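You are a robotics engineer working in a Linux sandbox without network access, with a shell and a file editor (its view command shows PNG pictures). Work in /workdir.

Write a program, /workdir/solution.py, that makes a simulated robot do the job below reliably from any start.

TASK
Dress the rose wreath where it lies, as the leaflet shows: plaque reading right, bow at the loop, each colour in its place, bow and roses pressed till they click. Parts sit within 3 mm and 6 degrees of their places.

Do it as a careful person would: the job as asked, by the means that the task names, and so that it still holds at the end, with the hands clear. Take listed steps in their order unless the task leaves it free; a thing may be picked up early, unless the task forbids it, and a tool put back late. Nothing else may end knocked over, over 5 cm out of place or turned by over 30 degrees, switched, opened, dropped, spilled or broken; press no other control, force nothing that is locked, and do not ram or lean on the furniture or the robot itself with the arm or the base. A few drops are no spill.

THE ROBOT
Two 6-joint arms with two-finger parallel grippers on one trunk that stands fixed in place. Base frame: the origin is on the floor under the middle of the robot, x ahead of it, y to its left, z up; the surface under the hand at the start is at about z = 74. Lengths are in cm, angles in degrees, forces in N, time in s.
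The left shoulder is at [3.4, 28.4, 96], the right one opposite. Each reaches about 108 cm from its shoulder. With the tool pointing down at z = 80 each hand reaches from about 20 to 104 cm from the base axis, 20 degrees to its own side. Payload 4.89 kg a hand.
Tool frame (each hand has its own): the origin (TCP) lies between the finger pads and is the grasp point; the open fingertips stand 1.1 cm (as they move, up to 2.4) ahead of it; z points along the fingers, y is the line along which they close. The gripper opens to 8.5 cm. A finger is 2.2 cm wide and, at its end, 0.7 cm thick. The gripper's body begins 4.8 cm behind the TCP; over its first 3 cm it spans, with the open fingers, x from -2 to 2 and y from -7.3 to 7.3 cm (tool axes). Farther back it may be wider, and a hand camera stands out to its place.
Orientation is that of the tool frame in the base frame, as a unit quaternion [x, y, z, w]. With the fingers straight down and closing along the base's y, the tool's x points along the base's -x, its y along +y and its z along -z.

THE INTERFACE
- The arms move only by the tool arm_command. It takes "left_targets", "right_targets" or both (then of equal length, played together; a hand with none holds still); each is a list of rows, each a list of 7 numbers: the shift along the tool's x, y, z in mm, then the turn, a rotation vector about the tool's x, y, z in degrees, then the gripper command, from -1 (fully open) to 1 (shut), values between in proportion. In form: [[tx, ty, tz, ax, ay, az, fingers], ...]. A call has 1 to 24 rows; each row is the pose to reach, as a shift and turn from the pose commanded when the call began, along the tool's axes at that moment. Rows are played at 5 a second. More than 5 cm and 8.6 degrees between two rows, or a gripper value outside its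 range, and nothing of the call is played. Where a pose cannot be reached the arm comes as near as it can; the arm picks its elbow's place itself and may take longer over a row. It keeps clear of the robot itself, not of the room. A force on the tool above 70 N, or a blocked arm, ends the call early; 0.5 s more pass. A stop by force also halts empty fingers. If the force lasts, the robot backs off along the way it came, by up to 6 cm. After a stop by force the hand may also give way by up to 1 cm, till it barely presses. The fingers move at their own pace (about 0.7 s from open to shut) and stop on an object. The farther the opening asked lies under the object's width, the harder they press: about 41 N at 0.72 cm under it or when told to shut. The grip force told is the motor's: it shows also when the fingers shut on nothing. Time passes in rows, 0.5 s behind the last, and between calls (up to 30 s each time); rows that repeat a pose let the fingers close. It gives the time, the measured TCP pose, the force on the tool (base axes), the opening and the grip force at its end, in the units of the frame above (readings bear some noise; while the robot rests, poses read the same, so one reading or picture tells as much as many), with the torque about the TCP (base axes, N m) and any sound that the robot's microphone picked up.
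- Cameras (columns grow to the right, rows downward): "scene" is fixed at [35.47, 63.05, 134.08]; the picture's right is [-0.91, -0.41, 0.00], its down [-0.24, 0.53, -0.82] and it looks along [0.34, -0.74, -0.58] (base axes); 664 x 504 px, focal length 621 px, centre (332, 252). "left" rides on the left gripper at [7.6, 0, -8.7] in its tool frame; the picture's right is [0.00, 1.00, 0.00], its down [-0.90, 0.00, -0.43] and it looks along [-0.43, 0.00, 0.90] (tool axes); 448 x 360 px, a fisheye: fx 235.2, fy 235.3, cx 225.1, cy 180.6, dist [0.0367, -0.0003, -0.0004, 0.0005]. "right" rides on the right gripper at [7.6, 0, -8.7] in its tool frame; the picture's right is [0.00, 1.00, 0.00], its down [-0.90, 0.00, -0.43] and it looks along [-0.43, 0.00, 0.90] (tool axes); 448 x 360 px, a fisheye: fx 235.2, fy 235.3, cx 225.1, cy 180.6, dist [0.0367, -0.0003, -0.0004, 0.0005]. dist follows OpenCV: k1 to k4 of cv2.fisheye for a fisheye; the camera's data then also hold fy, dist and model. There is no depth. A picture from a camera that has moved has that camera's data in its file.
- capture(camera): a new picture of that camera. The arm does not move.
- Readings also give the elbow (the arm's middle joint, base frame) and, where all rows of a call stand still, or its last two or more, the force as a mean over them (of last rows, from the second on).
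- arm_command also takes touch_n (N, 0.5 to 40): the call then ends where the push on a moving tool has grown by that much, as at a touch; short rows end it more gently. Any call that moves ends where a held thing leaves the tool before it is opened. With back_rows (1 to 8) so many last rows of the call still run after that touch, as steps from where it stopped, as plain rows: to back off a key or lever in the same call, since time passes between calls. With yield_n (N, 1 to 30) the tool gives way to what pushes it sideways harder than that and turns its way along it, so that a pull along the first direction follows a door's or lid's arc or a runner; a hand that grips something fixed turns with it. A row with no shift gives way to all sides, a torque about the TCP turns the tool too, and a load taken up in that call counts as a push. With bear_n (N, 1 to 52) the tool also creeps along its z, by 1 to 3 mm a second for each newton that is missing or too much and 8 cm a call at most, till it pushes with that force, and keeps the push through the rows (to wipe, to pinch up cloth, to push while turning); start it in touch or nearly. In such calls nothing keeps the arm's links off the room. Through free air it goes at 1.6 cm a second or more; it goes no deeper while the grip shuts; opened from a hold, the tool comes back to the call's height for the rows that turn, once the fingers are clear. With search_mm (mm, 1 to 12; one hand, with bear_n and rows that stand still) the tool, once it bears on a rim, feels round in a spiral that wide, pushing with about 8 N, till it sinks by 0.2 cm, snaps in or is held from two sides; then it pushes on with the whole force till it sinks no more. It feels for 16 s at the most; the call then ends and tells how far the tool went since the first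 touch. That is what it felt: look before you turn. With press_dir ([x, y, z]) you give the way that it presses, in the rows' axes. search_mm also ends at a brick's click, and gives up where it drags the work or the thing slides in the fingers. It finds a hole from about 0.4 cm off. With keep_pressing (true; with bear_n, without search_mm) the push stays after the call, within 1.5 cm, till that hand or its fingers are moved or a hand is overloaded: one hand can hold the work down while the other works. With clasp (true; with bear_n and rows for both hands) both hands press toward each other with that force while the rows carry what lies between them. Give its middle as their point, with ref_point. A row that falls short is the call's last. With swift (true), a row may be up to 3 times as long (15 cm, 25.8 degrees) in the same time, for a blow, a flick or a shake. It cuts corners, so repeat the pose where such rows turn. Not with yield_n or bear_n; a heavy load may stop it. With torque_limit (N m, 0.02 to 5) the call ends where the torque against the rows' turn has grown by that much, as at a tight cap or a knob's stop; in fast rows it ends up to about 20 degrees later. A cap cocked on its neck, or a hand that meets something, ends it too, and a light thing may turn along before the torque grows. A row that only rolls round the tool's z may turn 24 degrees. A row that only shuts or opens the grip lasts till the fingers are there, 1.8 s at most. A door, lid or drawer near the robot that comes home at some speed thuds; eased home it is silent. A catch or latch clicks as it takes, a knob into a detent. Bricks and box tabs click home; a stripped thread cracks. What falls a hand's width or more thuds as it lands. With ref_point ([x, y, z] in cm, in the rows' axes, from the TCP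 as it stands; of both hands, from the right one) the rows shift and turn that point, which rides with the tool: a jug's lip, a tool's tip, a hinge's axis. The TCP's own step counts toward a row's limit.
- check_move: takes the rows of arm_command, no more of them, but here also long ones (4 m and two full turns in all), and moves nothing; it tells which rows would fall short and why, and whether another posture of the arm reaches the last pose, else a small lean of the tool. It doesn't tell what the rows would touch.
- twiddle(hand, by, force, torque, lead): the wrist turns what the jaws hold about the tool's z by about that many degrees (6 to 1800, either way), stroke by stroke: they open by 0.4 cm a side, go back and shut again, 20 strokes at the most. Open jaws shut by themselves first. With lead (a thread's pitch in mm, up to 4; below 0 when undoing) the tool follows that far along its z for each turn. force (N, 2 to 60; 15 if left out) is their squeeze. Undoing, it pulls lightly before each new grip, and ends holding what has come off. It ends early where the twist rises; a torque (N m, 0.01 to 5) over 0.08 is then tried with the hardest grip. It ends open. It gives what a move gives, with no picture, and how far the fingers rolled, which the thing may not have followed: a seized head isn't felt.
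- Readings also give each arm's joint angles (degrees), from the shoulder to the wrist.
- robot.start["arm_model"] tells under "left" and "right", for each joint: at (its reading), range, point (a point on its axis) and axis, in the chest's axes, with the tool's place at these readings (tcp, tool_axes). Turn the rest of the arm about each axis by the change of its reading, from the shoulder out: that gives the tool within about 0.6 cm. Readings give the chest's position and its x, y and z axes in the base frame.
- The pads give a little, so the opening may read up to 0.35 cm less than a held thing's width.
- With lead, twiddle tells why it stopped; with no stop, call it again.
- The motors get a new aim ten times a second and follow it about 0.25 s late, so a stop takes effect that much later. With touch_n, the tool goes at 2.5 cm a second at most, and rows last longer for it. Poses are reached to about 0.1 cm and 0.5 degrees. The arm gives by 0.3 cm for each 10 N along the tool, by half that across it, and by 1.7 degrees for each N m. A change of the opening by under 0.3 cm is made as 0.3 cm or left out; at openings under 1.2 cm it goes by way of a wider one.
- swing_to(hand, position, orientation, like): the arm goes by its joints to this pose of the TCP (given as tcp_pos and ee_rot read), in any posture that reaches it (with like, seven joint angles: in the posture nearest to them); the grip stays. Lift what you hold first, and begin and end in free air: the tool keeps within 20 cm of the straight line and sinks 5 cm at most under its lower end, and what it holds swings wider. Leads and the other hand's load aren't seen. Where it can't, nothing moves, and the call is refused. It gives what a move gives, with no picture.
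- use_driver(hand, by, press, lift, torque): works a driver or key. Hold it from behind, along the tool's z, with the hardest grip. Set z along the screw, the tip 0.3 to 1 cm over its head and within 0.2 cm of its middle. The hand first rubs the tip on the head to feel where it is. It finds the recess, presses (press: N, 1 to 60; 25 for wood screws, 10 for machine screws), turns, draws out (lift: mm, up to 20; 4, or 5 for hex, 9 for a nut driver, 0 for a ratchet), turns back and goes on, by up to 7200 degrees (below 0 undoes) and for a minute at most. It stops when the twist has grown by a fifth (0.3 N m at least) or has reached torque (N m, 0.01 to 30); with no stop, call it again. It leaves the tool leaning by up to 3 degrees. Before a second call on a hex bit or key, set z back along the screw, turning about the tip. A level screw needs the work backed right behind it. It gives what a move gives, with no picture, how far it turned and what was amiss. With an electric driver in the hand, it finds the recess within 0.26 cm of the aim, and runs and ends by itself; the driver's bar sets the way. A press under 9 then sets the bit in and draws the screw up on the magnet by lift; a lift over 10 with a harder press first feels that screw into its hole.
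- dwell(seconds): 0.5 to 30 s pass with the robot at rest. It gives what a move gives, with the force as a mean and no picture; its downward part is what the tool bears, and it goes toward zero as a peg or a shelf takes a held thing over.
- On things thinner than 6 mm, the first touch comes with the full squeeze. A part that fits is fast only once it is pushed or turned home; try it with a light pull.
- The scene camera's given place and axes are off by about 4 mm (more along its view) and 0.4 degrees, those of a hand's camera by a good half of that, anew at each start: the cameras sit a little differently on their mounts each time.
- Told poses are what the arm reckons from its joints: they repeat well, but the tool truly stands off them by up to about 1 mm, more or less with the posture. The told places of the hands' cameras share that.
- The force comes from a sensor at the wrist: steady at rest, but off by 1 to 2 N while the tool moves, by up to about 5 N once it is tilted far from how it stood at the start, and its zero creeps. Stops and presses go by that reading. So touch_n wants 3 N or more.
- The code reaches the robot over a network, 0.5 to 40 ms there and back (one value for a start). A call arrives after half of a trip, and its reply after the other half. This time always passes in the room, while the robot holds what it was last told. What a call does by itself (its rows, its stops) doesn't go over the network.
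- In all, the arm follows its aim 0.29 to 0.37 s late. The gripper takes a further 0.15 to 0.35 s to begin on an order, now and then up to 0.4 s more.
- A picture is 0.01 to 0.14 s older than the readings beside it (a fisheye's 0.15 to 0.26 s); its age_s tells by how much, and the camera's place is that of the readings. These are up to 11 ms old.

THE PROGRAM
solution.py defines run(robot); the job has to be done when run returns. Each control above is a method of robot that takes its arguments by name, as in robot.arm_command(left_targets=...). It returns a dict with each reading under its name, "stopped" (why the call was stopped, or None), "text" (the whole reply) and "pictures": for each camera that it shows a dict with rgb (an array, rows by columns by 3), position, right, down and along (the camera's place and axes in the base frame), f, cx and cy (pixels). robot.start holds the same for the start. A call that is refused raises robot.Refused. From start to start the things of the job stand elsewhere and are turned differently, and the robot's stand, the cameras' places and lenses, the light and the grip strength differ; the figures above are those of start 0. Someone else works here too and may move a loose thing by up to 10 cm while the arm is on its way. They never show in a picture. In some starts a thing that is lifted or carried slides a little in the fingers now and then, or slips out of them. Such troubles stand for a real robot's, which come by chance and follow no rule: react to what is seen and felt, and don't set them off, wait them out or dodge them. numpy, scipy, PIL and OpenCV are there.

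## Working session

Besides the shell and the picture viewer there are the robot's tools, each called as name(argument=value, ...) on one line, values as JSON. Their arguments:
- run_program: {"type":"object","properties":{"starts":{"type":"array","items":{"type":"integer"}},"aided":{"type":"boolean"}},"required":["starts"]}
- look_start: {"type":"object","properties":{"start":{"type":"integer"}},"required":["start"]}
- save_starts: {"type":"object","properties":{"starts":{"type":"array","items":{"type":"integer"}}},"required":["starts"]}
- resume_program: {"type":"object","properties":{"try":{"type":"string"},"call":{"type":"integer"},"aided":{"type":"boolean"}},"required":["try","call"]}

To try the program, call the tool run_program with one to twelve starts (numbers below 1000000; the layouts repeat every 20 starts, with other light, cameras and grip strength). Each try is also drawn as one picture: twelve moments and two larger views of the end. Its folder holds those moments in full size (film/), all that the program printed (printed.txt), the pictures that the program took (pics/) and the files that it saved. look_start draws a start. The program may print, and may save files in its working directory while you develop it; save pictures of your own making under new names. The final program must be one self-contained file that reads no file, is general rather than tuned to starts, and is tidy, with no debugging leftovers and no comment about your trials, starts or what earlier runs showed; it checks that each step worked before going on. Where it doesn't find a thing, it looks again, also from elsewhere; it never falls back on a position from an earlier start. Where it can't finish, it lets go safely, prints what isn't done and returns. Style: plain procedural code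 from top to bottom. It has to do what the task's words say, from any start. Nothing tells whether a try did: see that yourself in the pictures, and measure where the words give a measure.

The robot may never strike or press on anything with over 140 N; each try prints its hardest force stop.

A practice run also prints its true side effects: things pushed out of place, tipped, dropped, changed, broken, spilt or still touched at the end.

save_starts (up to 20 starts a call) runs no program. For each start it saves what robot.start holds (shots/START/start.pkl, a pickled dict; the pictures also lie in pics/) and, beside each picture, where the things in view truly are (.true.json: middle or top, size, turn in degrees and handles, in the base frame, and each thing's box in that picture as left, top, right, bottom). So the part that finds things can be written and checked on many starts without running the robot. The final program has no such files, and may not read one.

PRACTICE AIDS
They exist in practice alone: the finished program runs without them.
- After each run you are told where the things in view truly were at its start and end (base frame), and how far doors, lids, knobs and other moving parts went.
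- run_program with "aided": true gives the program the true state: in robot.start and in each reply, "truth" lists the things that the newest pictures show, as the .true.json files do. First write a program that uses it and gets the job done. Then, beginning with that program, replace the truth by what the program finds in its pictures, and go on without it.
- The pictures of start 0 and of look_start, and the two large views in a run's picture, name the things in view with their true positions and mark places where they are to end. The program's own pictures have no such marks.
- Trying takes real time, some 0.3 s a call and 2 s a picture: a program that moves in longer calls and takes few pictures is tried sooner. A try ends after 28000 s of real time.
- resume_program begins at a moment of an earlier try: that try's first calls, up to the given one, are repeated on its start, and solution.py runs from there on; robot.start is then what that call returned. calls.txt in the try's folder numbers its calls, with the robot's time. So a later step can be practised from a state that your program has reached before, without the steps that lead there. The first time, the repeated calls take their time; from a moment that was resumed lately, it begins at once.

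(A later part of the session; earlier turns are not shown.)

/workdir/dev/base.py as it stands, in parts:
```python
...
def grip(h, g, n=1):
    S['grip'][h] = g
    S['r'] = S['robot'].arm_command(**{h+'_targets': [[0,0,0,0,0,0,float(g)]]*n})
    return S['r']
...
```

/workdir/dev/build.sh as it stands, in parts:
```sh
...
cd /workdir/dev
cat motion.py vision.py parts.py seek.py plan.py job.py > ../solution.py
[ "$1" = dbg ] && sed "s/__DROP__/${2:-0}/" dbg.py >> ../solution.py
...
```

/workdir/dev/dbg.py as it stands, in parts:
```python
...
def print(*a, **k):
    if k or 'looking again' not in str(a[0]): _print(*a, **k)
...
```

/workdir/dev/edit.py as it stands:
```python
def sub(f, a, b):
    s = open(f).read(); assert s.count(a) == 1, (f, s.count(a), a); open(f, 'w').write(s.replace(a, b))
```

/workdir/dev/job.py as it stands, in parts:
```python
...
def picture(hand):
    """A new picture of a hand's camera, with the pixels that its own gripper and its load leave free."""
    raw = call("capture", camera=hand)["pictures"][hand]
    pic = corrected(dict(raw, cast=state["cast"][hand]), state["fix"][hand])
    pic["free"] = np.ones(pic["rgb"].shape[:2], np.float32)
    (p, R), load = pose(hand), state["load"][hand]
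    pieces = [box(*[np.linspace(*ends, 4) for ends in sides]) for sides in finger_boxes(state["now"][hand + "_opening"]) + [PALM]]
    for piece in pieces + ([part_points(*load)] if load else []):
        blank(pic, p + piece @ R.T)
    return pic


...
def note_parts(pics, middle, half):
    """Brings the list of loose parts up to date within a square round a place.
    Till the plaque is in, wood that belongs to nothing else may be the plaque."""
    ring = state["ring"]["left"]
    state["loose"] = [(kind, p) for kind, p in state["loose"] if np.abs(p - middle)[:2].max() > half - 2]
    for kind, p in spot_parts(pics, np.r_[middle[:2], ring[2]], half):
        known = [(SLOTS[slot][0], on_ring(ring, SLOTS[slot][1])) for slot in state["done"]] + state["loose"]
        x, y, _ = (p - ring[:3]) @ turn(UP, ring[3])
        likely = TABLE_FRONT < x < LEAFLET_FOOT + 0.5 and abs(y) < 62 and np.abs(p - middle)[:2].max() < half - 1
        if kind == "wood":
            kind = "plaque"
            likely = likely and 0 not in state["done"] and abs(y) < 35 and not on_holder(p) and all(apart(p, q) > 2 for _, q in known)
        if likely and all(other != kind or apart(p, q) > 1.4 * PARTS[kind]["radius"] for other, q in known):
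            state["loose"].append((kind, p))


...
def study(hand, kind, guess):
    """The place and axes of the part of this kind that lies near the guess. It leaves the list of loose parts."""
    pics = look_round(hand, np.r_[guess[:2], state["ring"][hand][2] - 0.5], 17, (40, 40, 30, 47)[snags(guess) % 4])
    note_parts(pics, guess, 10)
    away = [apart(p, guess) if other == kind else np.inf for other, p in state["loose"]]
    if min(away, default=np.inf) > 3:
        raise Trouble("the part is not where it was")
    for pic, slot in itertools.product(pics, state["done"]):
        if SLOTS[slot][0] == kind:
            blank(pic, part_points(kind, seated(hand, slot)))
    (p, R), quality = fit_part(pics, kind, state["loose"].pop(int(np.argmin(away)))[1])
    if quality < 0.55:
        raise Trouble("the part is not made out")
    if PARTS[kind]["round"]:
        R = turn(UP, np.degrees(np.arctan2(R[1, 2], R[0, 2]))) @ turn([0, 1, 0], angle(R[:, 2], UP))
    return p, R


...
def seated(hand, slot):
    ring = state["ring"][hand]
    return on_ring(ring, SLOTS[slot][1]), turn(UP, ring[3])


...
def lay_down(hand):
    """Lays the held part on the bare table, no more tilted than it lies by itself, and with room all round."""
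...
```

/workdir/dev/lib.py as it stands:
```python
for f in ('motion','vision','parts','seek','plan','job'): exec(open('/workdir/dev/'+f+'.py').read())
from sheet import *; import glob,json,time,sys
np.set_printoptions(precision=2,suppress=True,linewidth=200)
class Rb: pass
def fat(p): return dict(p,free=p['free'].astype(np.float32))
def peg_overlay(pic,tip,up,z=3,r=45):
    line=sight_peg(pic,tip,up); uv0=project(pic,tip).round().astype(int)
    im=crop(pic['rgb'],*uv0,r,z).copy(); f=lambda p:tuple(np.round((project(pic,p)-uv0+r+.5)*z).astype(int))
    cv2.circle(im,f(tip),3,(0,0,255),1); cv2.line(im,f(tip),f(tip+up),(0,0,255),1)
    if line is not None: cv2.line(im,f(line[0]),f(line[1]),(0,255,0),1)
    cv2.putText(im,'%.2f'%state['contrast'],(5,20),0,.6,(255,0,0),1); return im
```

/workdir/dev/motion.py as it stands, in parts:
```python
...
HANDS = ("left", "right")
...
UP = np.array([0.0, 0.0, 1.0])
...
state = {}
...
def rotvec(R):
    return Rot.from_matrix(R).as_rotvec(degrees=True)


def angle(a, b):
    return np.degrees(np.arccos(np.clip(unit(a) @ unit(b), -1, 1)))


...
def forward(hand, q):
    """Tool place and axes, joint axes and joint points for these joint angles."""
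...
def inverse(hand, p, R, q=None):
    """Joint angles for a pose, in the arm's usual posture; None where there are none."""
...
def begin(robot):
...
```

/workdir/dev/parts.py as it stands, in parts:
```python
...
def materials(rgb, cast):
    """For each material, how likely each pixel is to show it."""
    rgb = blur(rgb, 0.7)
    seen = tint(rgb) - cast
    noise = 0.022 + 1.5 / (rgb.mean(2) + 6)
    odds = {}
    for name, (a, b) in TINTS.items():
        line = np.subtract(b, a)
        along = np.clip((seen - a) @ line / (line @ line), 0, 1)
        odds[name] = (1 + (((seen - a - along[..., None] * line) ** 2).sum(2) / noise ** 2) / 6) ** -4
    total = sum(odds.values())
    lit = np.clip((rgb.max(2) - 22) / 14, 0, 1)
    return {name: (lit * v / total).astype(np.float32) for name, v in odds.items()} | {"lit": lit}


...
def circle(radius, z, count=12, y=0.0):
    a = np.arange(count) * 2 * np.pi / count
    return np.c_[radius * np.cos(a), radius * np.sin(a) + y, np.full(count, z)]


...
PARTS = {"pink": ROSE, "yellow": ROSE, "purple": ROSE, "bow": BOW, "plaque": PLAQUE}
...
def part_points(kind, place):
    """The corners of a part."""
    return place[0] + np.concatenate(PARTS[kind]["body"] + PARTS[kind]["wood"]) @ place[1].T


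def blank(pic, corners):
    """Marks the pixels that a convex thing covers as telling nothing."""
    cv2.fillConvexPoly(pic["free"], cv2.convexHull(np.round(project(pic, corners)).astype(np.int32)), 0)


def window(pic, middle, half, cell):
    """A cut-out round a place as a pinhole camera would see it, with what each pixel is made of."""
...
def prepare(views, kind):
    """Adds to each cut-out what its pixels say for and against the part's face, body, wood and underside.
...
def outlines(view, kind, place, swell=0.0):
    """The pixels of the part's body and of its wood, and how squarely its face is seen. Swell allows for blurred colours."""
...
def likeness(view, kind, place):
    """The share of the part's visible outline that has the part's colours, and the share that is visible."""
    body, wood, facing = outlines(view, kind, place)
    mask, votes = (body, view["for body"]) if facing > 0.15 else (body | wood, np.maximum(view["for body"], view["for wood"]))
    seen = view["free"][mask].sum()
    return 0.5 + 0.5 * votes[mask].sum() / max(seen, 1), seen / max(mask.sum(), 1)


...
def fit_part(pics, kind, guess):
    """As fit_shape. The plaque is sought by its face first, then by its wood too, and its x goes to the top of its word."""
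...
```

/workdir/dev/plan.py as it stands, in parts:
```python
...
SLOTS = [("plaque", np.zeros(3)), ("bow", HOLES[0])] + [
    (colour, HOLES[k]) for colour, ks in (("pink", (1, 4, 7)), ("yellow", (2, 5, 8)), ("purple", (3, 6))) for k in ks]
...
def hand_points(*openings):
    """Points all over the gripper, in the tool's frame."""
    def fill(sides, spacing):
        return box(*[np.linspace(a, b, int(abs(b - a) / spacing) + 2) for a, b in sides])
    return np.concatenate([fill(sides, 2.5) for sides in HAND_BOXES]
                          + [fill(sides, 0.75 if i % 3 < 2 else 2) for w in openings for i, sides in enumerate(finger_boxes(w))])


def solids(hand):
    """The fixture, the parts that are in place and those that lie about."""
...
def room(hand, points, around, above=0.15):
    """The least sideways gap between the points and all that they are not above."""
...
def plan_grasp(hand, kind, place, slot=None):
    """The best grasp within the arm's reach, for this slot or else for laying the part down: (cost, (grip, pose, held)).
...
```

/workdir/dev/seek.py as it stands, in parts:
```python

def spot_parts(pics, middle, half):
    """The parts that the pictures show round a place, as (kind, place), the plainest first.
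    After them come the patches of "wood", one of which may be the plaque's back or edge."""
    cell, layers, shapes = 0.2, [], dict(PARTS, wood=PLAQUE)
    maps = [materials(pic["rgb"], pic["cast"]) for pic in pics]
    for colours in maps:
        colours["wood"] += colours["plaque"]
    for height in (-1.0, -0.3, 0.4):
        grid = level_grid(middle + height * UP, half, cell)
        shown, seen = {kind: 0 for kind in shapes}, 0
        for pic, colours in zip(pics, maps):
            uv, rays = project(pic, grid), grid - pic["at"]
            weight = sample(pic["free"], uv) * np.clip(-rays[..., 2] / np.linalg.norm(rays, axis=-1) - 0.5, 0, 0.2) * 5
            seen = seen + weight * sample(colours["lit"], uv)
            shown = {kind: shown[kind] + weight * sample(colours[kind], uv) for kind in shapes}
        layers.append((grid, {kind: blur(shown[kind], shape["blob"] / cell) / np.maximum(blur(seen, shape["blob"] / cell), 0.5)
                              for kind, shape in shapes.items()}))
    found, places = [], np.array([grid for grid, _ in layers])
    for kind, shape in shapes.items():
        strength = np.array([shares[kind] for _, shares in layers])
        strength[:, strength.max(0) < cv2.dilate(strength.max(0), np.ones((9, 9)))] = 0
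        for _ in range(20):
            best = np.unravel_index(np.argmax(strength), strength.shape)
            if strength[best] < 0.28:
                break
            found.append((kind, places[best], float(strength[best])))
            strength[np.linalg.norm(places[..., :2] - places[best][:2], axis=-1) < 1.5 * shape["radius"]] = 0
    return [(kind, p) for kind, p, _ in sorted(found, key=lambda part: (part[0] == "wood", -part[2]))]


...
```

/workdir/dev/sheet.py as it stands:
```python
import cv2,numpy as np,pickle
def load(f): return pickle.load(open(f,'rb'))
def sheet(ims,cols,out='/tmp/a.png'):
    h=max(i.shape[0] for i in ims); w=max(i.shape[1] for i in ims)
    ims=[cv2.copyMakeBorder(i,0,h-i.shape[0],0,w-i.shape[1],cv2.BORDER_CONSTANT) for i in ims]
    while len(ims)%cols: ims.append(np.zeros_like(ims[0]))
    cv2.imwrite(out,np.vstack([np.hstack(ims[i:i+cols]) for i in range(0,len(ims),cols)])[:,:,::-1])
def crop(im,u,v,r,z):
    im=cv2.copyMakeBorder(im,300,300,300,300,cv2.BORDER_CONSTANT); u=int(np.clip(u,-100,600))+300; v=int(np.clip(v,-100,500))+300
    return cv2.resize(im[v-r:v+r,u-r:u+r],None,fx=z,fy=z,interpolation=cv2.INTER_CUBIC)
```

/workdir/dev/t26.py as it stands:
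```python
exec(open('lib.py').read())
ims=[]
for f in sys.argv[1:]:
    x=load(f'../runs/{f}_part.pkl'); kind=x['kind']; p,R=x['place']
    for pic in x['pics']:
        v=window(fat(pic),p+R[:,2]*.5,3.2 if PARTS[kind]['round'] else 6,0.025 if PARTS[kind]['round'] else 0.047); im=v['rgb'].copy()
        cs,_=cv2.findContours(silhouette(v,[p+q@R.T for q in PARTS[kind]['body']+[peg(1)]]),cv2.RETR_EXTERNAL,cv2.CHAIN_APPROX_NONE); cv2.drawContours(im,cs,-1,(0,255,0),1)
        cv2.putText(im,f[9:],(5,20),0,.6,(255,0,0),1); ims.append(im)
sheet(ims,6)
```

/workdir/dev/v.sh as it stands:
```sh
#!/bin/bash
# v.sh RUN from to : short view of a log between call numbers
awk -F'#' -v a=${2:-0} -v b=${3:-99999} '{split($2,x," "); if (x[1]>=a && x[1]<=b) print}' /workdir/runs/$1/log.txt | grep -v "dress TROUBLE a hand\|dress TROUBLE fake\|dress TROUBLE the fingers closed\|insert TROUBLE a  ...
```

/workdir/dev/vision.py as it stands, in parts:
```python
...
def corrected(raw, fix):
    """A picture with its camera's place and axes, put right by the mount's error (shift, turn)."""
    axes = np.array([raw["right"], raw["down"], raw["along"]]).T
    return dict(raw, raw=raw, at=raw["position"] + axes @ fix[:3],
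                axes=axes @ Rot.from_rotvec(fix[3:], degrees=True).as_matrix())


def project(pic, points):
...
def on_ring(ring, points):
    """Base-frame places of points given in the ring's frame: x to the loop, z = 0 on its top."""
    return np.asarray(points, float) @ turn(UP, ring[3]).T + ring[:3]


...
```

```bash
cd /workdir/dev; grep parts ../runs/018_start39/log.txt | head -8 | cut -c1-260; python3 t26.py 018_start39/0150 018_start39/0180; ls ../runs/018_start39/pics | sed -n '1,3p'; ls ../runs/018_start39/pics | wc -l; sed -n '150,153p' ../runs/018_start39/calls.txt | cut -c1-200
```

```text
92s/52/#30 parts [('pi', [-11, 29]), ('pi', [-11, -23]), ('bo', [11, 21]), ('pi', [1, 15]), ('ye', [0, -21]), ('pu', [-10, -16]), ('ye', [-11, 14]), ('pl', [14, -20]), ('ye', [4, -15]), ('pu', [4, 21]), ('pl', [-26, 39])]
147s/85/#50 parts [('pi', [-11, 29]), ('pi', [-11, -23]), ('pl', [-27, 39]), ('bo', [11, 21]), ('pi', [1, 15]), ('pl', [-26, 29]), ('ye', [0, -21]), ('pu', [-10, -16]), ('pl', [-3, -3]), ('ye', [-11, 14]), ('ye', [4, -15]), ('pl', [-27, 17]), ('pu', [5, 21]), 
182s/104/#63 parts [('pi', [-11, 29]), ('pi', [-11, -23]), ('bo', [11, 21]), ('pi', [1, 15]), ('pu', [-10, -16]), ('ye', [0, -21]), ('ye', [-11, 14]), ('pl', [-3, -3]), ('pl', [-27, 40]), ('ye', [4, -15]), ('pu', [5, 21]), ('pl', [-25, 29]), ('ye', [0, 19])]
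241s/148/#86 parts [('pi', [-11, 29]), ('pi', [-11, -23]), ('bo', [11, 21]), ('pi', [1, 15]), ('ye', [0, -21]), ('pu', [-10, -16]), ('ye', [-11, 14]), ('ye', [4, -15]), ('pu', [5, 21]), ('pl', [-25, -10])]
301s/200/#114 parts [('pi', [-11, 29]), ('pi', [-11, -23]), ('bo', [11, 21]), ('pl', [-27, 40]), ('pu', [-10, -16]), ('ye', [0, -21]), ('pl', [-25, 29]), ('pi', [1, 15]), ('ye', [-11, 14]), ('ye', [4, -15]), ('pu', [4, 21]), ('pl', [4, 37]), ('pl', [-27, 17]),
328s/218/#127 parts [('pi', [-11, 29]), ('pi', [-11, -23]), ('bo', [11, 21]), ('pi', [1, 15]), ('pu', [-10, -16]), ('ye', [0, -21]), ('ye', [-11, 14]), ('ye', [4, -15]), ('pu', [5, 21]), ('pl', [-20, -14])]
400s/279/#160 parts [('pi', [-11, 29]), ('pi', [-11, -23]), ('bo', [11, 21]), ('pi', [1, 15]), ('ye', [0, -21]), ('pu', [-10, -16]), ('ye', [-11, 14]), ('ye', [4, -15]), ('pu', [5, 21]), ('pl', [-26, 40]), ('pl', [-24, 7])]
424s/297/#173 parts [('pi', [-11, 29]), ('pi', [-11, -23]), ('bo', [11, 21]), ('pi', [1, 15]), ('ye', [0, -21]), ('pu', [-10, -16]), ('ye', [-11, 14]), ('ye', [4, -15]), ('pu', [4, 21]), ('pl', [-24, 7])]
000_left.json
000_left.png
000_right.json
1594
150 263.7 s capture
151 271.0 s arm_command
152 271.0 s capture
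153 271.9 s arm_command
```

View /tmp/a.png

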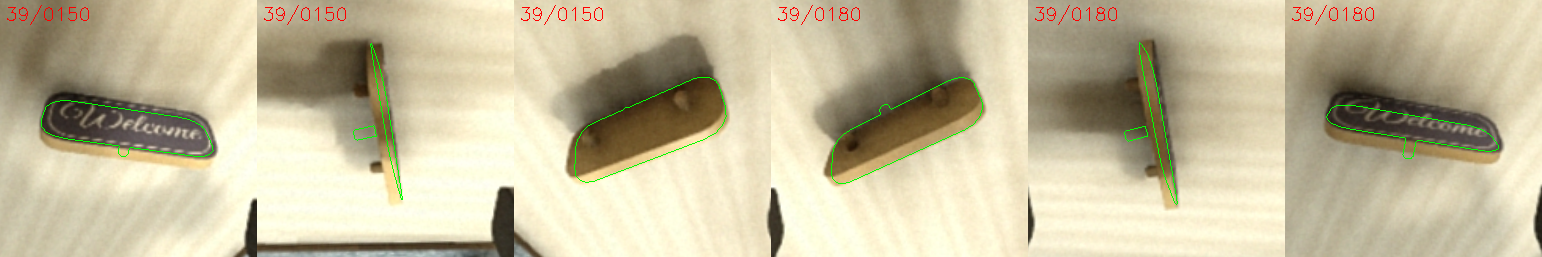

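```bash
cd /workdir/dev; cat > t34.py <<'EOF'
# overview pictures with detections
exec(open('lib.py').read())
x=load(f'../runs/{sys.argv[1]}_over.pkl'); ring=x['ring']['left']; pics=[fat(p) for p in x['pics']]
F=spot_parts(pics,ring[:3],42 if len(pics)<12 else 62); ims=[]
for pic in pics[:int(sys.argv[2]) if len(sys.argv)>2 else 4]:
    im=pic['rgb'].copy(); im[pic['free']<.5]//=2
    for k,p in F:
        uv=project(pic,p).round().astype(int); cv2.putText(im,k[:2],tuple(uv),0,.45,(255,0,0),1); cv2.circle(im,tuple(uv),2,(255,0,0),-1)
    ims.append(im)
sheet(ims,4); print([(k[:2],(p-ring[:3]).round().tolist()) for k,p in F], pics[0]['cast'], pics[1]['cast'])
EOF
ls ../runs/018_start39/*over* | head -5; python3 t34.py 018_start39/0114
```

```text
../runs/018_start39/0063_over.pkl
../runs/018_start39/0086_over.pkl
../runs/018_start39/0114_over.pkl
../runs/018_start39/0127_over.pkl
../runs/018_start39/0160_over.pkl
[('pi', [-11.0, 29.0, -1.0]), ('pi', [-11.0, -23.0, -1.0]), ('bo', [11.0, 21.0, -0.0]), ('pl', [-27.0, 40.0, -1.0]), ('pu', [-10.0, -16.0, -0.0]), ('ye', [0.0, -21.0, 0.0]), ('pl', [-25.0, 29.0, -1.0]), ('pi', [1.0, 15.0, 0.0]), ('ye', [-11.0, 14.0, 0.0]), ('pl', [35.0, 16.0, -1.0]), ('pi', [31.0, -18.0, -1.0]), ('ye', [31.0, -12.0, -0.0]), ('ye', [4.0, -15.0, -0.0]), ('pu', [4.0, 21.0, 0.0]), ('ye', [27.0, -20.0, -1.0]), ('pl', [4.0, 37.0, 0.0]), ('ye', [34.0, 12.0, -1.0]), ('pl', [-27.0, 17.0, 0.0]), ('bo', [30.0, -15.0, 0.0]), ('pi', [26.0, -12.0, 0.0]), ('pl', [-6.0, 42.0, 0.0]), ('ye', [25.0, -9.0, -1.0]), ('ye', [21.0, -16.0, 0.0]), ('pi', [21.0, -18.0, 0.0]), ('pl', [28.0, 10.0, -1.0]), ('pl', [26.0, -16.0, -1.0]), ('ye', [-0.0, 19.0, 0.0]), ('pu', [24.0, -19.0, -1.0]), ('pl', [-17.0, 21.0, -1.0]), ('pu', [24.0, -13.0, -0.0]), ('wo', [-3.0, -18.0, -1.0]),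 ('wo', [-27.0, 40.0, -1.0]), ('wo', [-25.0, 29.0, -1.0]), ('wo', [35.0, 16.0, -1.0]), ('wo', [-20.0, -14.0, -1.0]), ('wo', [-7.0, 19.0, 0.0]), ('wo', [4.0, 37.0, 0.0]), ('wo', [-27.0, 17.0, 0.0]), ('wo', [-6.0, 42.0, 0.0]), ('wo', [10.0, 18.0, -0.0]), ('wo', [28.0, 10.0, -1.0]), ('wo', [26.0, -16.0, -1.0]), ('wo', [10.0, -18.0, -0.0]), ('wo', [-17.0, 21.0, -1.0]), ('wo', [31.0, -24.0, -1.0]), ('wo', [24.0, 18.0, -0.0])] [-0.03 -0.07] [-0.01 -0.08]
```

View /tmp/a.png

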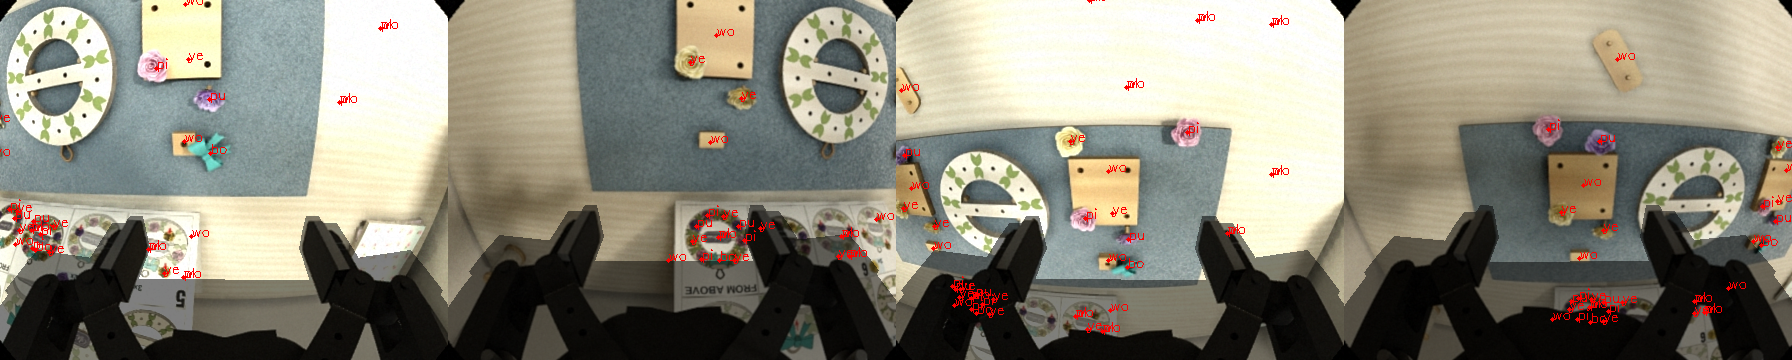

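```bash
cd /workdir/dev; W=130 ./v.sh 018_start25 0 9999 | grep -v "NONE" | grep -A7 "FAKE DROP pink" | tail -22; echo; W=130 ./v.sh 018_start27 0 9999 | grep -v NONE | grep -A9 "FAKE DROP purple" | tail -12;  echo; grep -n "ring_now" ../runs/018_start28/log.txt | cut -c1-70 | head -20
```

```text
#246 FAKE DROP pink [-17.7  -1.2   4. ]
#252 parts
#259 fit pink [52.85  1.57 75.08] err [-0.05 -0.03  0.08] tilt 53/51 q 0.98
#259 plan right 2 direct c1.3 w3.3 lean 28+25 bite 0.60 shift 0.0
#265 took 3.28 5.7 cmd 3.0
#268 FAKE DROP pink [0.4 5.1 6.2]
#286 parts
#293 fit yellow [57.83 11.11 75.35] err [ 0.03  0.01 -0.05] tilt 0/0 q 0.93
#293 plan left 7 direct c0.0 w3.3 lean 0+0 bite 0.60 shift 0.0
#299 took 3.28 5.9 cmd 3.0
#307 held [-0.03  0.   -0.08 -0.47  0.81 -0.   -0.06  0.    0.01] res 0.3 [45.86  0.86 82.51] err [-0.04  0.06  0.01] tilt 36/35
#314 feel 0.06 [-0.03  0.04]
#315 heard snap

#613 fit purple [42.2  14.8  75.02] err [0.   0.   0.02] tilt 55/51 q 0.89
--
#653 FAKE DROP purple [-7.2  5.9  6. ]
#671 parts
#678 fit plaque [65.97  8.58 76.04] err [ 0.07  0.08 -0.06] tilt 0/0 yaw -89/-89.0 q 0.95
#678 fit bow [72.28  8.63 76.47] err [-0.02  0.13  0.07] tilt 0/0 yaw -88/-88.0 q 0.94
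#678 LOOKED OVER [0, 1, 3, 4, 2, 6, 7, 5, 9]
#696 parts
#703 fit plaque [65.98  8.56 76.03] err [ 0.08  0.06 -0.07] tilt 0/0 yaw -89/-89.0 q 0.95
#703 fit bow [72.28  8.62 76.48] err [-0.02  0.12  0.08] tilt 0/0 yaw -88/-88.0 q 0.94
#703 LOOKED OVER [0, 1, 3, 4, 2, 6, 7, 5, 9]
#721 parts

37:330s/250/#138 ring_now [-0.03 -0.    0.   -0.  ]
67:548s/435/#235 ring_now [-0.16  0.02 -0.    0.01]
86:718s/553/#300 ring_now [-0.08 -0.08 -0.    0.06]
95:842s/612/#332 ring_now [-0.1   0.06  0.    0.11]
124:1160s/790/#430 ring_now [ 0.13 -0.01  0.    0.06]
179:1639s/1100/#608 ring_now None
180:1643s/1102/#610 ring_now None
181:1646s/1104/#612 ring_now None
185:1697s/1137/#629 ring_now None
186:1701s/1139/#631 ring_now None
187:1704s/1141/#633 ring_now None
203:1856s/1217/#678 ring_now None
204:1860s/1219/#680 ring_now None
205:1864s/1221/#682 ring_now None
245:2180s/1457/#814 ring_now None
246:2183s/1458/#816 ring_now None
247:2187s/1460/#818 ring_now None
251:2227s/1494/#835 ring_now None
252:2230s/1496/#837 ring_now None
253:2233s/1498/#839 ring_now None
```

```bash
cd /workdir/dev; W=150 ./v.sh 018_start28 425 680 | grep -v "NONE\|parts" | head -64; grep -n "70 N\|STOPPED" ../runs/018_start29/log.txt | cut -c1-220
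```

```text
#427 held [ 0.12 -0.02 -0.15  2.08  2.28  0.   -0.18  0.01  0.02] res 0.5 [40.93  0.95 82.42] err [0.03 0.05 0.02] tilt 38/35
#432 feel 0.20 [ 0.01 -0.03]
#433 heard snap
#434 pressed 8 z 78.79 3.29 9.2
#437 == done [0, 1, 4, 2, 3]
#444 fit yellow [71.81 -9.6  76.25] err [-0.09 -0.1   0.05] tilt 0/0 q 0.90
#444 plan right 5 direct c0.0 w3.3 lean 0+0 bite 0.60 shift 0.0
#450 took 3.31 8.3 cmd 3.0
#453 FAKE DROP yellow [3.2 9.  4.5]
#466 fit yellow [74.49 16.35 76.18] err [-0.01  0.05 -0.02] tilt 180/180 q 0.96
#466 plan left None RELAY c5.3 w0.5 lean 45+135 bite 0.30 shift 0.7
#470 took 0.6 34.9 cmd 0.0
#472 STOPPED row 21 (left hand): the held thing left the tool
#472 lay_down TROUBLE row 21 (left hand): the held thing left the tool
#472 dress TROUBLE row 21 (left hand): the held thing left the tool
#487 fit yellow [53.55 18.77 75.16] err [ 0.05  0.07 -0.24] tilt 0/0 q 0.90
#487 plan left 6 direct c0.0 w3.3 lean 0+0 bite 0.60 shift 0.0
#493 took 3.29 8.3 cmd 3.0
#495 STOPPED row 16 (left hand): the held thing left the tool
#495 dress TROUBLE row 16 (left hand): the held thing left the tool
#508 fit yellow [ 70.55 -18.32  76.21] err [-0.05 -0.12  0.01] tilt 0/0 q 0.91
#508 plan right 5 direct c0.0 w3.3 lean 0+0 bite 0.60 shift 0.0
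#514 took 3.31 8.8 cmd 3.0
#517 FAKE DROP yellow [ 4.  -1.4  6.5]
#530 fit yellow [69.47  1.32 76.09] err [ 0.27 -0.18  0.29] tilt 70/51 q 0.92
#530 plan right None PINCH c5.4 w0.9 lean 0+70 bite -1.20 shift -0.6
#535 take TROUBLE the part sits wrongly in the fingers
#535 dress TROUBLE the part sits wrongly in the fingers
#536 STOPPED row 5 (right hand): the held thing left the tool
#555 fit yellow [69.98  0.77 76.91] err [ 0.08 -0.03  0.31] tilt 119/128 q 0.94
#555 plan right None PINCH c5.1 w2.7 lean 20+100 bite -0.38 shift -0.6
#559 take TROUBLE the part has moved
#559 dress TROUBLE the part has moved
#572 fit yellow [69.99  0.82 76.83] err [0.09 0.02 0.23] tilt 122/128 q 0.82
#572 plan right None PINCH c6.0 w2.4 lean 20+107 bite -0.26 shift -0.4
#576 feel 1.40 [-0.01  0.04]
#576 take TROUBLE something is in the fingers' way
#576 dress TROUBLE something is in the fingers' way
#591 fit yellow [40.48  7.01 74.94] err [ 0.08  0.01 -0.06] tilt 46/51 q 0.92
#591 plan left 6 direct c1.0 w3.3 lean 26+20 bite 0.60 shift 0.0
#597 took 3.2 6.4 cmd 3.0
#605 held [ 0.09  0.   -0.13  2.88  3.63 -0.   -0.18  0.01  0.01] res 0.7 [36.78  0.81 82.56] err [-0.02  0.01  0.06] tilt 29/28
#615 feel 1.37 [ 0.05 -0.02]
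#617 pressed 8 z 80.01 3.24 7.7
#625 held [-0.05  0.04  0.02 -1.54  3.77  0.   -0.21 -0.   -0.  ] res 1.5 [36.53  0.94 82.25] err [0.03 0.04 0.05] tilt 50/48
#636 feel 1.04 [-0.04  0.03]
#638 pressed 8 z 79.65 3.2 7.6
#640 feel 1.07 [-0.   -0.01]
#642 pressed 8 z 79.67 3.2 7.4
#645 feel 1.05 [0.02 0.04]
#647 pressed 8 z 79.66 3.2 7.5
#650 feel 1.02 [0.04 0.05]
#652 pressed 8 z 79.62 3.2 7.7
#654 feel 1.02 [-0.02  0.01]
#656 pressed 8 z 79.61 3.2 7.9
#659 feel 1.03 [ 0.03 -0.04]
#661 pressed 8 z 79.61 3.2 7.4
#664 feel 1.04 [-0.04 -0.05]
#666 pressed 8 z 79.64 3.2 7.5
#674 held [-0.04 -0.05 -0.39  3.04 -2.61  0.   -0.15  0.03  0.04] res 1.7 [36.52  1.23 82.4 ] err [0.02 0.03 0.1 ] tilt 48/49
56:426s/324/#184 STOPPED stopped in row 4 (left hand): the force on the tool passed its limit at 70 N (the readings are from after the stop); the commanded pose is now the mea
57:426s/324/#184 lay_down TROUBLE stopped in row 4 (left hand): the force on the tool passed its limit at 70 N (the readings are from after the stop); the commanded pose is now the measured one
58:426s/324/#184 dress TROUBLE stopped in row 4 (left hand): the force on the tool passed its limit at 70 N (the readings are from after the stop); the commanded pose is now the measured one
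```

```bash
cd /workdir/dev; d=../runs/018_start28; ls $d/pics | grep -E '^(5[0-4][0-9])_.*png' | tr '\n' ' '; ls $d | grep -v pkl; sed -n '531,538p' $d/calls.txt; W=150 ./v.sh 018_start29 165 200
```

```text
507_left.png 508_right.png 510_left.png 511_right.png 515_left.png 517_left.png 519_left.png 521_left.png 529_left.png 530_right.png 532_left.png 533_right.png 536_left.png 539_left.png 541_left.png 543_left.png calls.txt
film
film.png
log.txt
pics
printed.txt
solution.py
531 964.1 s arm_command
532 964.2 s capture
533 968.6 s arm_command
534 969.9 s arm_command
535 971.2 s arm_command
536 972.8 s arm_command
537 975.9 s arm_command
538 975.9 s capture
#168 parts
#175 fit bow [55.76 11.65 74.87] err [-0.04 -0.05 -0.13] tilt 153/154 yaw 46/46.0 q 0.96
#175 plan left None RELAY c1.8 w0.5 lean 33+120 bite 0.30 shift -0.7
#179 took 0.61 22.1 cmd 0.0
#182 feel 0.15 [ 0.01 -0.  ]
#184 STOPPED row 4 (left hand): the force on the tool passed its limit at 70 N (the readings are from after the stop); the commanded pose is now the m
#184 lay_down TROUBLE row 4 (left hand): the force on the tool passed its limit at 70 N (the readings are from after the stop)
#184 dress TROUBLE row 4 (left hand): the force on the tool passed its limit at 70 N (the readings are from after the stop)
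#192 parts
#199 fit bow [46.99 12.33 74.81] err [-0.01 -0.07  0.01] tilt 20/20 yaw -2/-2.0 q 0.95
#199 plan left 1 direct c0.3 w5.2 lean 10+10 bite 0.45 shift -0.0
```

```bash
cd /workdir/dev; python3 - <<'EOF'
exec(open('lib.py').read())
d='../runs/018_start28/'
calls=open(d+'calls.txt').read().splitlines()
print(calls[:3]); fs=sorted(glob.glob(d+'pics/*.png'),key=lambda f:int(f.split('/')[-1].split('_')[0]))
print(json.load(open(fs[10][:-3]+'json')).keys())
x=load(d+'0530_part.pkl'); y=load(d+'0555_part.pkl')
ims=[crop(p['rgb'],224,180,120,1.25) for p in x['pics']+y['pics']]
sheet(ims,6)
EOF
```

```text
['1 2.1 s arm_command', '2 5.4 s arm_command', '3 5.4 s capture']
dict_keys(['position', 'right', 'down', 'along', 'f', 'cx', 'cy', 'fy', 'dist', 'model', 'age_s'])
```

View /tmp/a.png

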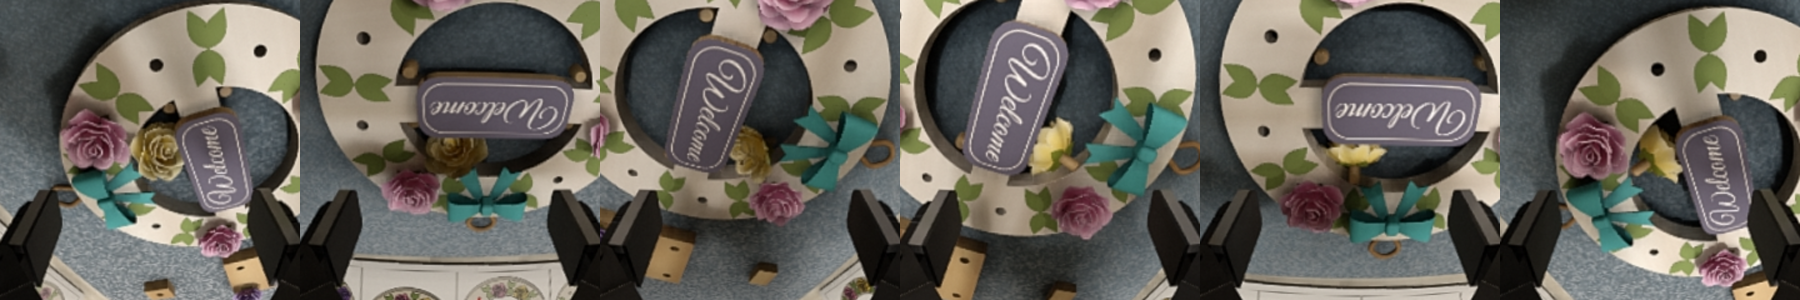

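```bash
cd /workdir/dev; cat > t35.py <<'EOF'
exec(open('lib.py').read()); import re
d='../runs/018_start29/'; L=open(d+'log.txt').read().splitlines()
ring=[l for l in L if ' ring ' in l][0]; C=np.array(ring.split('[')[1].split(']')[0].split(),float)
rb=Rb(); rb.start=load('../shots/9/start.pkl'); begin(rb)
parts=eval([l for l in L if '#168 parts' in l][0].split('parts')[1]); print(parts)
K={'pi':'pink','ye':'yellow','pu':'purple','pl':'plaque'}
state.update(ring={h:C for h in HANDS},done=[0],loose=[(K[k],C[:3]+[*p,0]) for k,p in parts if k!='bo'])
x=load(d+'0175_part.pkl'); c,(grip,goal,held)=plan_grasp('left','bow',x['place']); print(c,grip['width'])
state['load']['left']=('bow',held); state['opening']['left']=0
def travel(hand,goal,*a,**k):
    p,R=goal; p=p-4*UP; print(p-C[:3],'\n',R, inverse(hand,p,R), '\n',forward(hand,inverse(hand,p,R))[3]-C[:3])
    for b in range(6):
        W=p-b*R[:,2]+hand_points(1.7)@R.T; print(b,room(hand,W,solids(hand)),(W[np.argmin(W[:,2])]-C[:3]))
    raise SystemExit
lay_down('left')
EOF
python3 t35.py; ls ../runs/018_start29/film
```

```text
[('pi', [-6, -30]), ('pi', [-7, 21]), ('pu', [-10, -15]), ('pi', [1, 15]), ('ye', [0, -21]), ('ye', [0, -15]), ('pu', [1, 21]), ('bo', [-15, 7]), ('ye', [-14, 18])]
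1.756334234087979 0.5
[-24.    10.89   1.46] 
 [[ 0.    1.    0.  ]
 [ 0.66 -0.   -0.75]
 [-0.75  0.   -0.66]] [ -5.8   29.72 137.35 160.45  41.34 -98.8 ] 
 [[-64.93  38.48  19.79]
 [-63.53  24.75  19.79]
 [-43.89  39.91  56.7 ]
 [-35.17  40.79  18.5 ]
 [-33.88  28.16  18.49]
 [-24.    21.61  10.78]]
0 5.016396126153456 [-23.15   9.81  -0.94]
1 5.076747946594923 [-23.15  10.56  -0.29]
2 7.4861188857025525 [-23.15  11.31   0.37]
3 7.363039118927279 [-23.15  12.07   1.02]
4 8.159287506951651 [-23.15  12.82   1.68]
5 39.799086859893464 [-23.15  13.58   2.34]
00_0s.png
01_38s.png
02_61s.png
03_102s.png
04_156s.png
05_223s.png
06_281s.png
07_398s.png
08_550s.png
09_720s.png
10_800s.png
11_936s.png
```

```bash
cd /workdir; sed -n '180,186p' runs/018_start29/calls.txt; cat > solution.py <<'EOF'
import numpy as np
def show(r):
    print([np.round(r[k],1).tolist() for k in ('left_tcp_pos','left_wrist_force','left_joint angles','left_opening')], np.round(r['left_ee_rot'],2), r.get('stopped'))
def run(robot):
    show(robot.start)
    f = 1 - robot.start['left_opening'] / 4.25
    for i in range(5):
        r = robot.arm_command(left_targets=[[0,0,-8,0,0,0,f]]); show(r)
        if i in (1,4) or r['stopped']: robot.capture(camera='scene'); robot.capture(camera='left')
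        if r['stopped']: break
EOF
python3 -c "
import pickle; s=pickle.load(open('shots/9/start.pkl','rb')); print(s['arm_model']['left']['range'])"
```

```text
180 314.7 s arm_command
181 318.3 s arm_command
182 322.1 s arm_command
183 323.3 s arm_command
184 324.4 s arm_command
185 325.7 s arm_command
186 327.3 s arm_command
[[-170.0, 170.0], [-95.0, 112.0], [0.0, 0.0], [2.0, 164.0], [-66.0, 273.0], [-170.0, 170.0], [-175.0, 175.0]]
```

resume_program(try="018_start29", call=183, aided=true)

```text
start 29: the program ran to its end; ended at 328 s after 9 calls; force stops 0; side effects: none; picture: runs/019_start29/film.png
truly, at the start (base frame, cm): welcome plaque middle [81.6, -17.1, 75.5], turned 11.0 degrees; pink wreath rose middle [64.8, -26.2, 76.2], turned -87.0 degrees; yellow wreath rose middle [57.6, 21.6, 75.3], turned -67.0 degrees; purple wreath rose middle [71.4, 24.5, 76.5], turned -90.0 degrees; pink wreath rose middle [71.4, 18.5, 76.5], turned -90.0 degrees; yellow wreath rose middle [71.4, -17.5, 76.5], turned -90.0 degrees; purple wreath rose middle [60.8, -11.5, 76.2], turned 135.0 degrees; pink wreath rose middle [64.4, 24.5, 76.5], turned -90.0 degrees; yellow wreath rose middle [71.4, -11.5, 76.5], turned -90.0 degrees; card bow middle [76.5, 24.5, 76.4], turned 72.0 degrees; wreath ring middle [72.3, 3.5, 75.5], turned -90.0 degrees
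truly, at the end (base frame, cm): welcome plaque middle [70.9, 3.5, 76.1], turned -90.0 degrees; pink wreath rose middle [64.8, -26.2, 76.2], turned -87.0 degrees; yellow wreath rose middle [57.6, 21.6, 75.3], turned -65.0 degrees; purple wreath rose middle [71.4, 24.5, 76.5], turned -90.0 degrees; pink wreath rose middle [71.4, 18.5, 76.5], turned -90.0 degrees; yellow wreath rose middle [71.4, -17.5, 76.5], turned -90.0 degrees; purple wreath rose middle [60.8, -11.5, 76.2], turned 135.0 degrees; pink wreath rose middle [64.4, 24.5, 76.5], turned -90.0 degrees; yellow wreath rose middle [71.4, -11.5, 76.5], turned -90.0 degrees; card bow middle [46.9, 12.4, 74.8], turned -2.0 degrees; wreath ring middle [72.3, 3.5, 75.5], turned -90.0 degrees; wreath project board middle [73.9, 3.5, 75.0], turned -90.0 degrees
[[47.0, 14.4, 77.6], [-2.6, -1.9, -1.3], [-5.9, 29.9, 0.0, 137.3, 160.6, 41.2, -98.8], 1.7] [ 0.64  0.64 -0.29  0.29] None
[[47.0, 15.0, 78.1], [-2.5, -2.2, -1.7], [-6.7, 28.6, 0.0, 137.5, 158.5, 41.3, -100.1], 1.7] [ 0.64  0.64 -0.29  0.29] None
[[46.9, 15.6, 78.7], [-2.7, -2.3, -1.9], [-7.6, 27.1, 0.0, 137.8, 156.3, 41.4, -101.3], 1.7] [ 0.64  0.64 -0.29  0.3 ] None
[[47.0, 16.2, 79.1], [-3.0, -1.8, -1.9], [-8.5, 25.9, 0.0, 137.9, 154.2, 41.6, -102.7], 1.7] [ 0.64  0.64 -0.29  0.3 ] None
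[[47.0, 16.8, 79.6], [-2.8, -1.9, -1.7], [-9.3, 24.5, 0.0, 137.9, 151.9, 41.7, -103.9], 1.7] [ 0.64  0.64 -0.3   0.29] None
[[47.0, 17.5, 80.2], [-2.9, -1.6, -1.6], [-10.2, 23.1, 0.0, 137.9, 149.5, 41.9, -105.3], 1.7] [ 0.64  0.64 -0.3   0.29] None
```

```bash
cd /workdir; cat > solution.py <<'EOF'
import numpy as np
def show(r):
    print([np.round(r[k],1).tolist() for k in ('left_tcp_pos','left_wrist_force','left_joint angles','left_opening')], np.round(r['left_ee_rot'],2), r.get('stopped'))
def run(robot):
    show(robot.start)
    f = 1 - robot.start['left_opening'] / 4.25
    r = robot.arm_command(left_targets=[[0,0,-10*i,0,0,0,f] for i in (1,2,3,4)]); show(r)
    r = robot.arm_command(left_targets=[[-11*i,0,-10*i,0,0,0,f] for i in (1,2,3)]); show(r)
EOF
sed -n '52,60p' runs/018_start29/log.txt | cut -c1-150; ls runs/018_start29/pics | grep png | sort -n | sed -n '78,92p' | tr '\n' ' '
```

```text
406s/302/#175 plan left 1 True NONE
407s/302/#175 plan left None RELAY c1.8 w0.5 lean 33+120 bite 0.30 shift -0.7
416s/314/#179 took 0.61 22.1 cmd 0.0
424s/322/#182 feel 0.15 [ 0.01 -0.  ]
426s/324/#184 STOPPED stopped in row 4 (left hand): the force on the tool passed its limit at 70 N (the readings are from after the stop); the command
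426s/324/#184 lay_down TROUBLE stopped in row 4 (left hand): the force on the tool passed its limit at 70 N (the readings are from after the stop); th
426s/324/#184 dress TROUBLE stopped in row 4 (left hand): the force on the tool passed its limit at 70 N (the readings are from after the stop); the c
439s/333/#192 parts [('pi', [-6, -30]), ('pi', [-7, 21]), ('pu', [-10, -15]), ('pi', [1, 15]), ('ye', [0, -21]), ('ye', [0, -15]), ('pu', [1, 21]), ('
452s/346/#199 fit bow [46.99 12.33 74.81] err [-0.01 -0.07  0.01] tilt 20/20 yaw -2/-2.0 q 0.95
265_left.png 267_left.png 270_right.png 272_right.png 275_right.png 277_right.png 285_left.png 288_left.png 290_left.png 293_right.png 302_right.png 305_left.png 307_left.png 309_left.png 311_left.png 
```

resume_program(try="018_start29", call=184, aided=true)

```text
start 29: the program ran to its end; ended at 327 s after 2 calls; force stops 1, the hardest at 70 N; side effects: none; picture: runs/020_start29/film.png
truly, at the start (base frame, cm): welcome plaque middle [81.6, -17.1, 75.5], turned 11.0 degrees; pink wreath rose middle [64.8, -26.2, 76.2], turned -87.0 degrees; yellow wreath rose middle [57.6, 21.6, 75.3], turned -67.0 degrees; purple wreath rose middle [71.4, 24.5, 76.5], turned -90.0 degrees; pink wreath rose middle [71.4, 18.5, 76.5], turned -90.0 degrees; yellow wreath rose middle [71.4, -17.5, 76.5], turned -90.0 degrees; purple wreath rose middle [60.8, -11.5, 76.2], turned 135.0 degrees; pink wreath rose middle [64.4, 24.5, 76.5], turned -90.0 degrees; yellow wreath rose middle [71.4, -11.5, 76.5], turned -90.0 degrees; card bow middle [76.5, 24.5, 76.4], turned 72.0 degrees; wreath ring middle [72.3, 3.5, 75.5], turned -90.0 degrees
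truly, at the end (base frame, cm): welcome plaque middle [70.9, 3.5, 76.1], turned -90.0 degrees; pink wreath rose middle [64.8, -26.2, 76.2], turned -87.0 degrees; yellow wreath rose middle [57.6, 21.6, 75.3], turned -65.0 degrees; purple wreath rose middle [71.4, 24.5, 76.5], turned -90.0 degrees; pink wreath rose middle [71.4, 18.5, 76.5], turned -90.0 degrees; yellow wreath rose middle [71.4, -17.5, 76.5], turned -90.0 degrees; purple wreath rose middle [60.8, -11.5, 76.2], turned 135.0 degrees; pink wreath rose middle [64.4, 24.5, 76.5], turned -90.0 degrees; yellow wreath rose middle [71.4, -11.5, 76.5], turned -90.0 degrees; card bow middle [47.0, 12.4, 74.8], turned -3.0 degrees; wreath ring middle [72.3, 3.5, 75.5], turned -90.0 degrees; wreath project board middle [73.9, 3.5, 75.0], turned -90.0 degrees
[[46.9, 15.3, 78.4], [-3.2, -2.0, -1.9], [-7.1, 27.8, 0.0, 137.7, 157.4, 41.3, -100.7], 1.7] [ 0.64  0.64 -0.3   0.29] stopped in row 4 (left hand): the force on the tool passed its limit at 70 N (the readings are from after the stop); the commanded pose is now the measured one
[[46.9, 18.3, 81.0], [-2.7, -2.0, -1.9], [-11.5, 21.0, 0.0, 138.0, 146.1, 42.1, -107.0], 1.7] [ 0.64  0.64 -0.29  0.29] None
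[[46.9, 18.4, 85.4], [-2.7, -2.0, -2.1], [-11.6, 12.9, 0.0, 136.9, 136.8, 42.2, -107.2], 1.7] [ 0.64  0.64 -0.29  0.29] None
```

```bash
cd /workdir/dev; cat > /tmp/e.py <<'EOF'
from edit import sub
sub('parts.py', '''    total = sum(odds.values())
''', '''    odds["plaque"] *= np.clip((215 - rgb.mean(2)) / 40, 0, 1)
    total = sum(odds.values())
''')
sub('parts.py', '''def blank(pic, corners):
    """Marks the pixels that a convex thing covers as telling nothing."""
    cv2.fillConvexPoly(pic["free"], cv2''', '''def blank(image, pic, corners):
    """Clears the pixels that a convex thing covers in the picture."""
    cv2.fillConvexPoly(image, cv2''')
sub('job.py', "blank(pic, p + piece @ R.T)", 'blank(pic["free"], pic, p + piece @ R.T)')
sub('job.py', "blank(pic, part_points(kind, seated(hand, slot)))", 'blank(pic["free"], pic, part_points(kind, seated(hand, slot)))')
sub('seek.py', '''def spot_parts(pics, middle, half):
    """The parts that the pictures show round a place, as (kind, place), the plainest first.
''', '''def spot_parts(pics, middle, half, placed):
    """The parts that the pictures show round a place, other than those placed, as (kind, place), the plainest first.
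''')
sub('seek.py', '''    for colours in maps:
''', '''    for pic, colours in zip(pics, maps):
        for kind, place in placed:
            blank(colours[kind], pic, part_points(kind, place))
''')
sub('job.py', '''    for kind, p in spot_parts(pics, np.r_[middle[:2], ring[2]], half):
        known = [(SLOTS[slot][0], on_ring(ring, SLOTS[slot][1])) for slot in state["done"]] + state["loose"]
''', '''    placed = [(SLOTS[slot][0], seated("left", slot)) for slot in state["done"]]
    for kind, p in spot_parts(pics, np.r_[middle[:2], ring[2]], half, placed):
        known = [(other, place[0]) for other, place in placed] + state["loose"]
''')
sub('t34.py', "else 62); ims", "else 62,[(SLOTS[s][0],seated('left',s)) for s in x['done']]); ims")
sub('t34.py', "F=spot_parts", "state['ring']=x['ring']; F=spot_parts")
sub('t34.py', "for k,p in F], pics", "for k,p in F if p[0]<ring[0]+20], pics")
EOF
PYTHONPATH=. python3 /tmp/e.py; python3 t34.py 018_start39/0114; f=$(ls ../runs/018_start25/*over* | sed -n 6p); echo $f; ls ../runs/018_start25/*over* ../runs/018_start27/*over* | xargs -n1 basename | tr '\n' ' '
cat > t36.py <<'EOF'
# is_there at the picture that follows a study
exec(open('lib.py').read()); import re
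def after(run,n):
    d=f'../runs/{run}/'; x=load(d+f'{n:04d}_part.pkl'); last=x['pics'][-1]
    fs=sorted(glob.glob(d+'pics/*.json'),key=lambda f:int(f.split('/')[-1].split('_')[0])); fs=[f for f in fs if 'true' not in f]
    for i,f in enumerate(fs):
        j=json.load(open(f))
        if np.linalg.norm(np.array(j['position'])-last['position'])<.02 and (cv2.imread(f[:-4]+'png')[:,:,::-1]==last['rgb']).all(): break
    else: return None
    f=fs[i+1]; j=json.load(open(f)); raw={k:(np.array(v) if isinstance(v,list) else v) for k,v in j.items()}; raw['rgb']=cv2.imread(f[:-4]+'png')[:,:,::-1].copy()
    A=np.array([last['right'],last['down'],last['along']]).T; fix=np.r_[A.T@(last['at']-last['position']),rotvec(A.T@last['axes'])]
    pic=corrected(dict(raw,cast=last['cast']),fix); pic['free']=np.ones(pic['rgb'].shape[:2],np.float32)
    return x,pic
if __name__=='__main__':
  ims=[]
  for a in sys.argv[1:]:
    run,n=a.split('/'); x,pic=after(run,int(n)); kind=x['kind']; place,q=fit_part([fat(p) for p in x['pics']],kind,x['guess'])
    v=window(pic,place[0]+PARTS[kind]['middle']*place[1][:,2],PARTS[kind]['radius']+1.3,.06); prepare([v],kind); l=likeness(v,kind,place)
    print(a,kind,'tilt %.0f/%d'%(angle(place[1][:,2],UP),x['truth']['tilt']),'q %.2f'%q,np.round(l,2),'facing %.2f'%outlines(v,kind,place)[2])
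    im=v['rgb'].copy(); b,w,_=outlines(v,kind,place); cs,_=cv2.findContours((b|w).astype(np.uint8),cv2.RETR_EXTERNAL,cv2.CHAIN_APPROX_NONE); cv2.drawContours(im,cs,-1,(0,255,0),1); ims.append(cv2.resize(im,(270,270)))
  sheet(ims,6)
EOF
python3 t36.py 018_start39/150 018_start39/180 018_start39/318 018_start28/555 017_start12/1136 017_start14/57
```

```text
[('pi', [-11.0, 29.0, -1.0]), ('pi', [-11.0, -23.0, -1.0]), ('bo', [11.0, 21.0, -0.0]), ('pu', [-10.0, -16.0, -0.0]), ('ye', [0.0, -21.0, 0.0]), ('pi', [1.0, 15.0, 0.0]), ('ye', [-11.0, 14.0, 0.0]), ('ye', [4.0, -15.0, -0.0]), ('pu', [5.0, 21.0, -0.0]), ('ye', [-0.0, 19.0, 0.0]), ('wo', [-3.0, -18.0, -1.0]), ('wo', [-20.0, -14.0, -1.0]), ('wo', [-7.0, 19.0, 0.0]), ('wo', [10.0, 18.0, -0.0]), ('wo', [10.0, -18.0, -0.0])] [-0.03 -0.07] [-0.01 -0.08]
../runs/018_start25/0378_over.pkl
0130_over.pkl 0252_over.pkl 0274_over.pkl 0280_over.pkl 0286_over.pkl 0378_over.pkl 0601_over.pkl 0638_over.pkl 0702_over.pkl 0708_over.pkl 0714_over.pkl 0727_over.pkl 0733_over.pkl 0739_over.pkl 0070_over.pkl 0090_over.pkl 0170_over.pkl 0191_over.pkl 0281_over.pkl 0418_over.pkl 0527_over.pkl 0565_over.pkl 0588_over.pkl 0659_over.pkl 0665_over.pkl 0671_over.pkl 0684_over.pkl 0690_over.pkl 0696_over.pkl 0709_over.pkl 0715_over.pkl 0721_over.pkl 018_start39/150 plaque tilt 97/90 q 0.94 [0.38 0.98] facing 0.52
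018_start39/180 plaque tilt 102/90 q 0.86 [0.44 1.  ] facing 0.38
018_start39/318 plaque tilt 95/90 q 0.81 [0.19 0.98] facing 0.40
018_start28/555 yellow tilt 119/128 q 0.94 [0.53 0.98] facing 0.21
017_start12/1136 plaque tilt 28/27 q 0.87 [0.52 1.  ] facing 0.56
017_start14/57 plaque tilt 19/21 q 0.73 [0.52 0.86] facing 0.96
```

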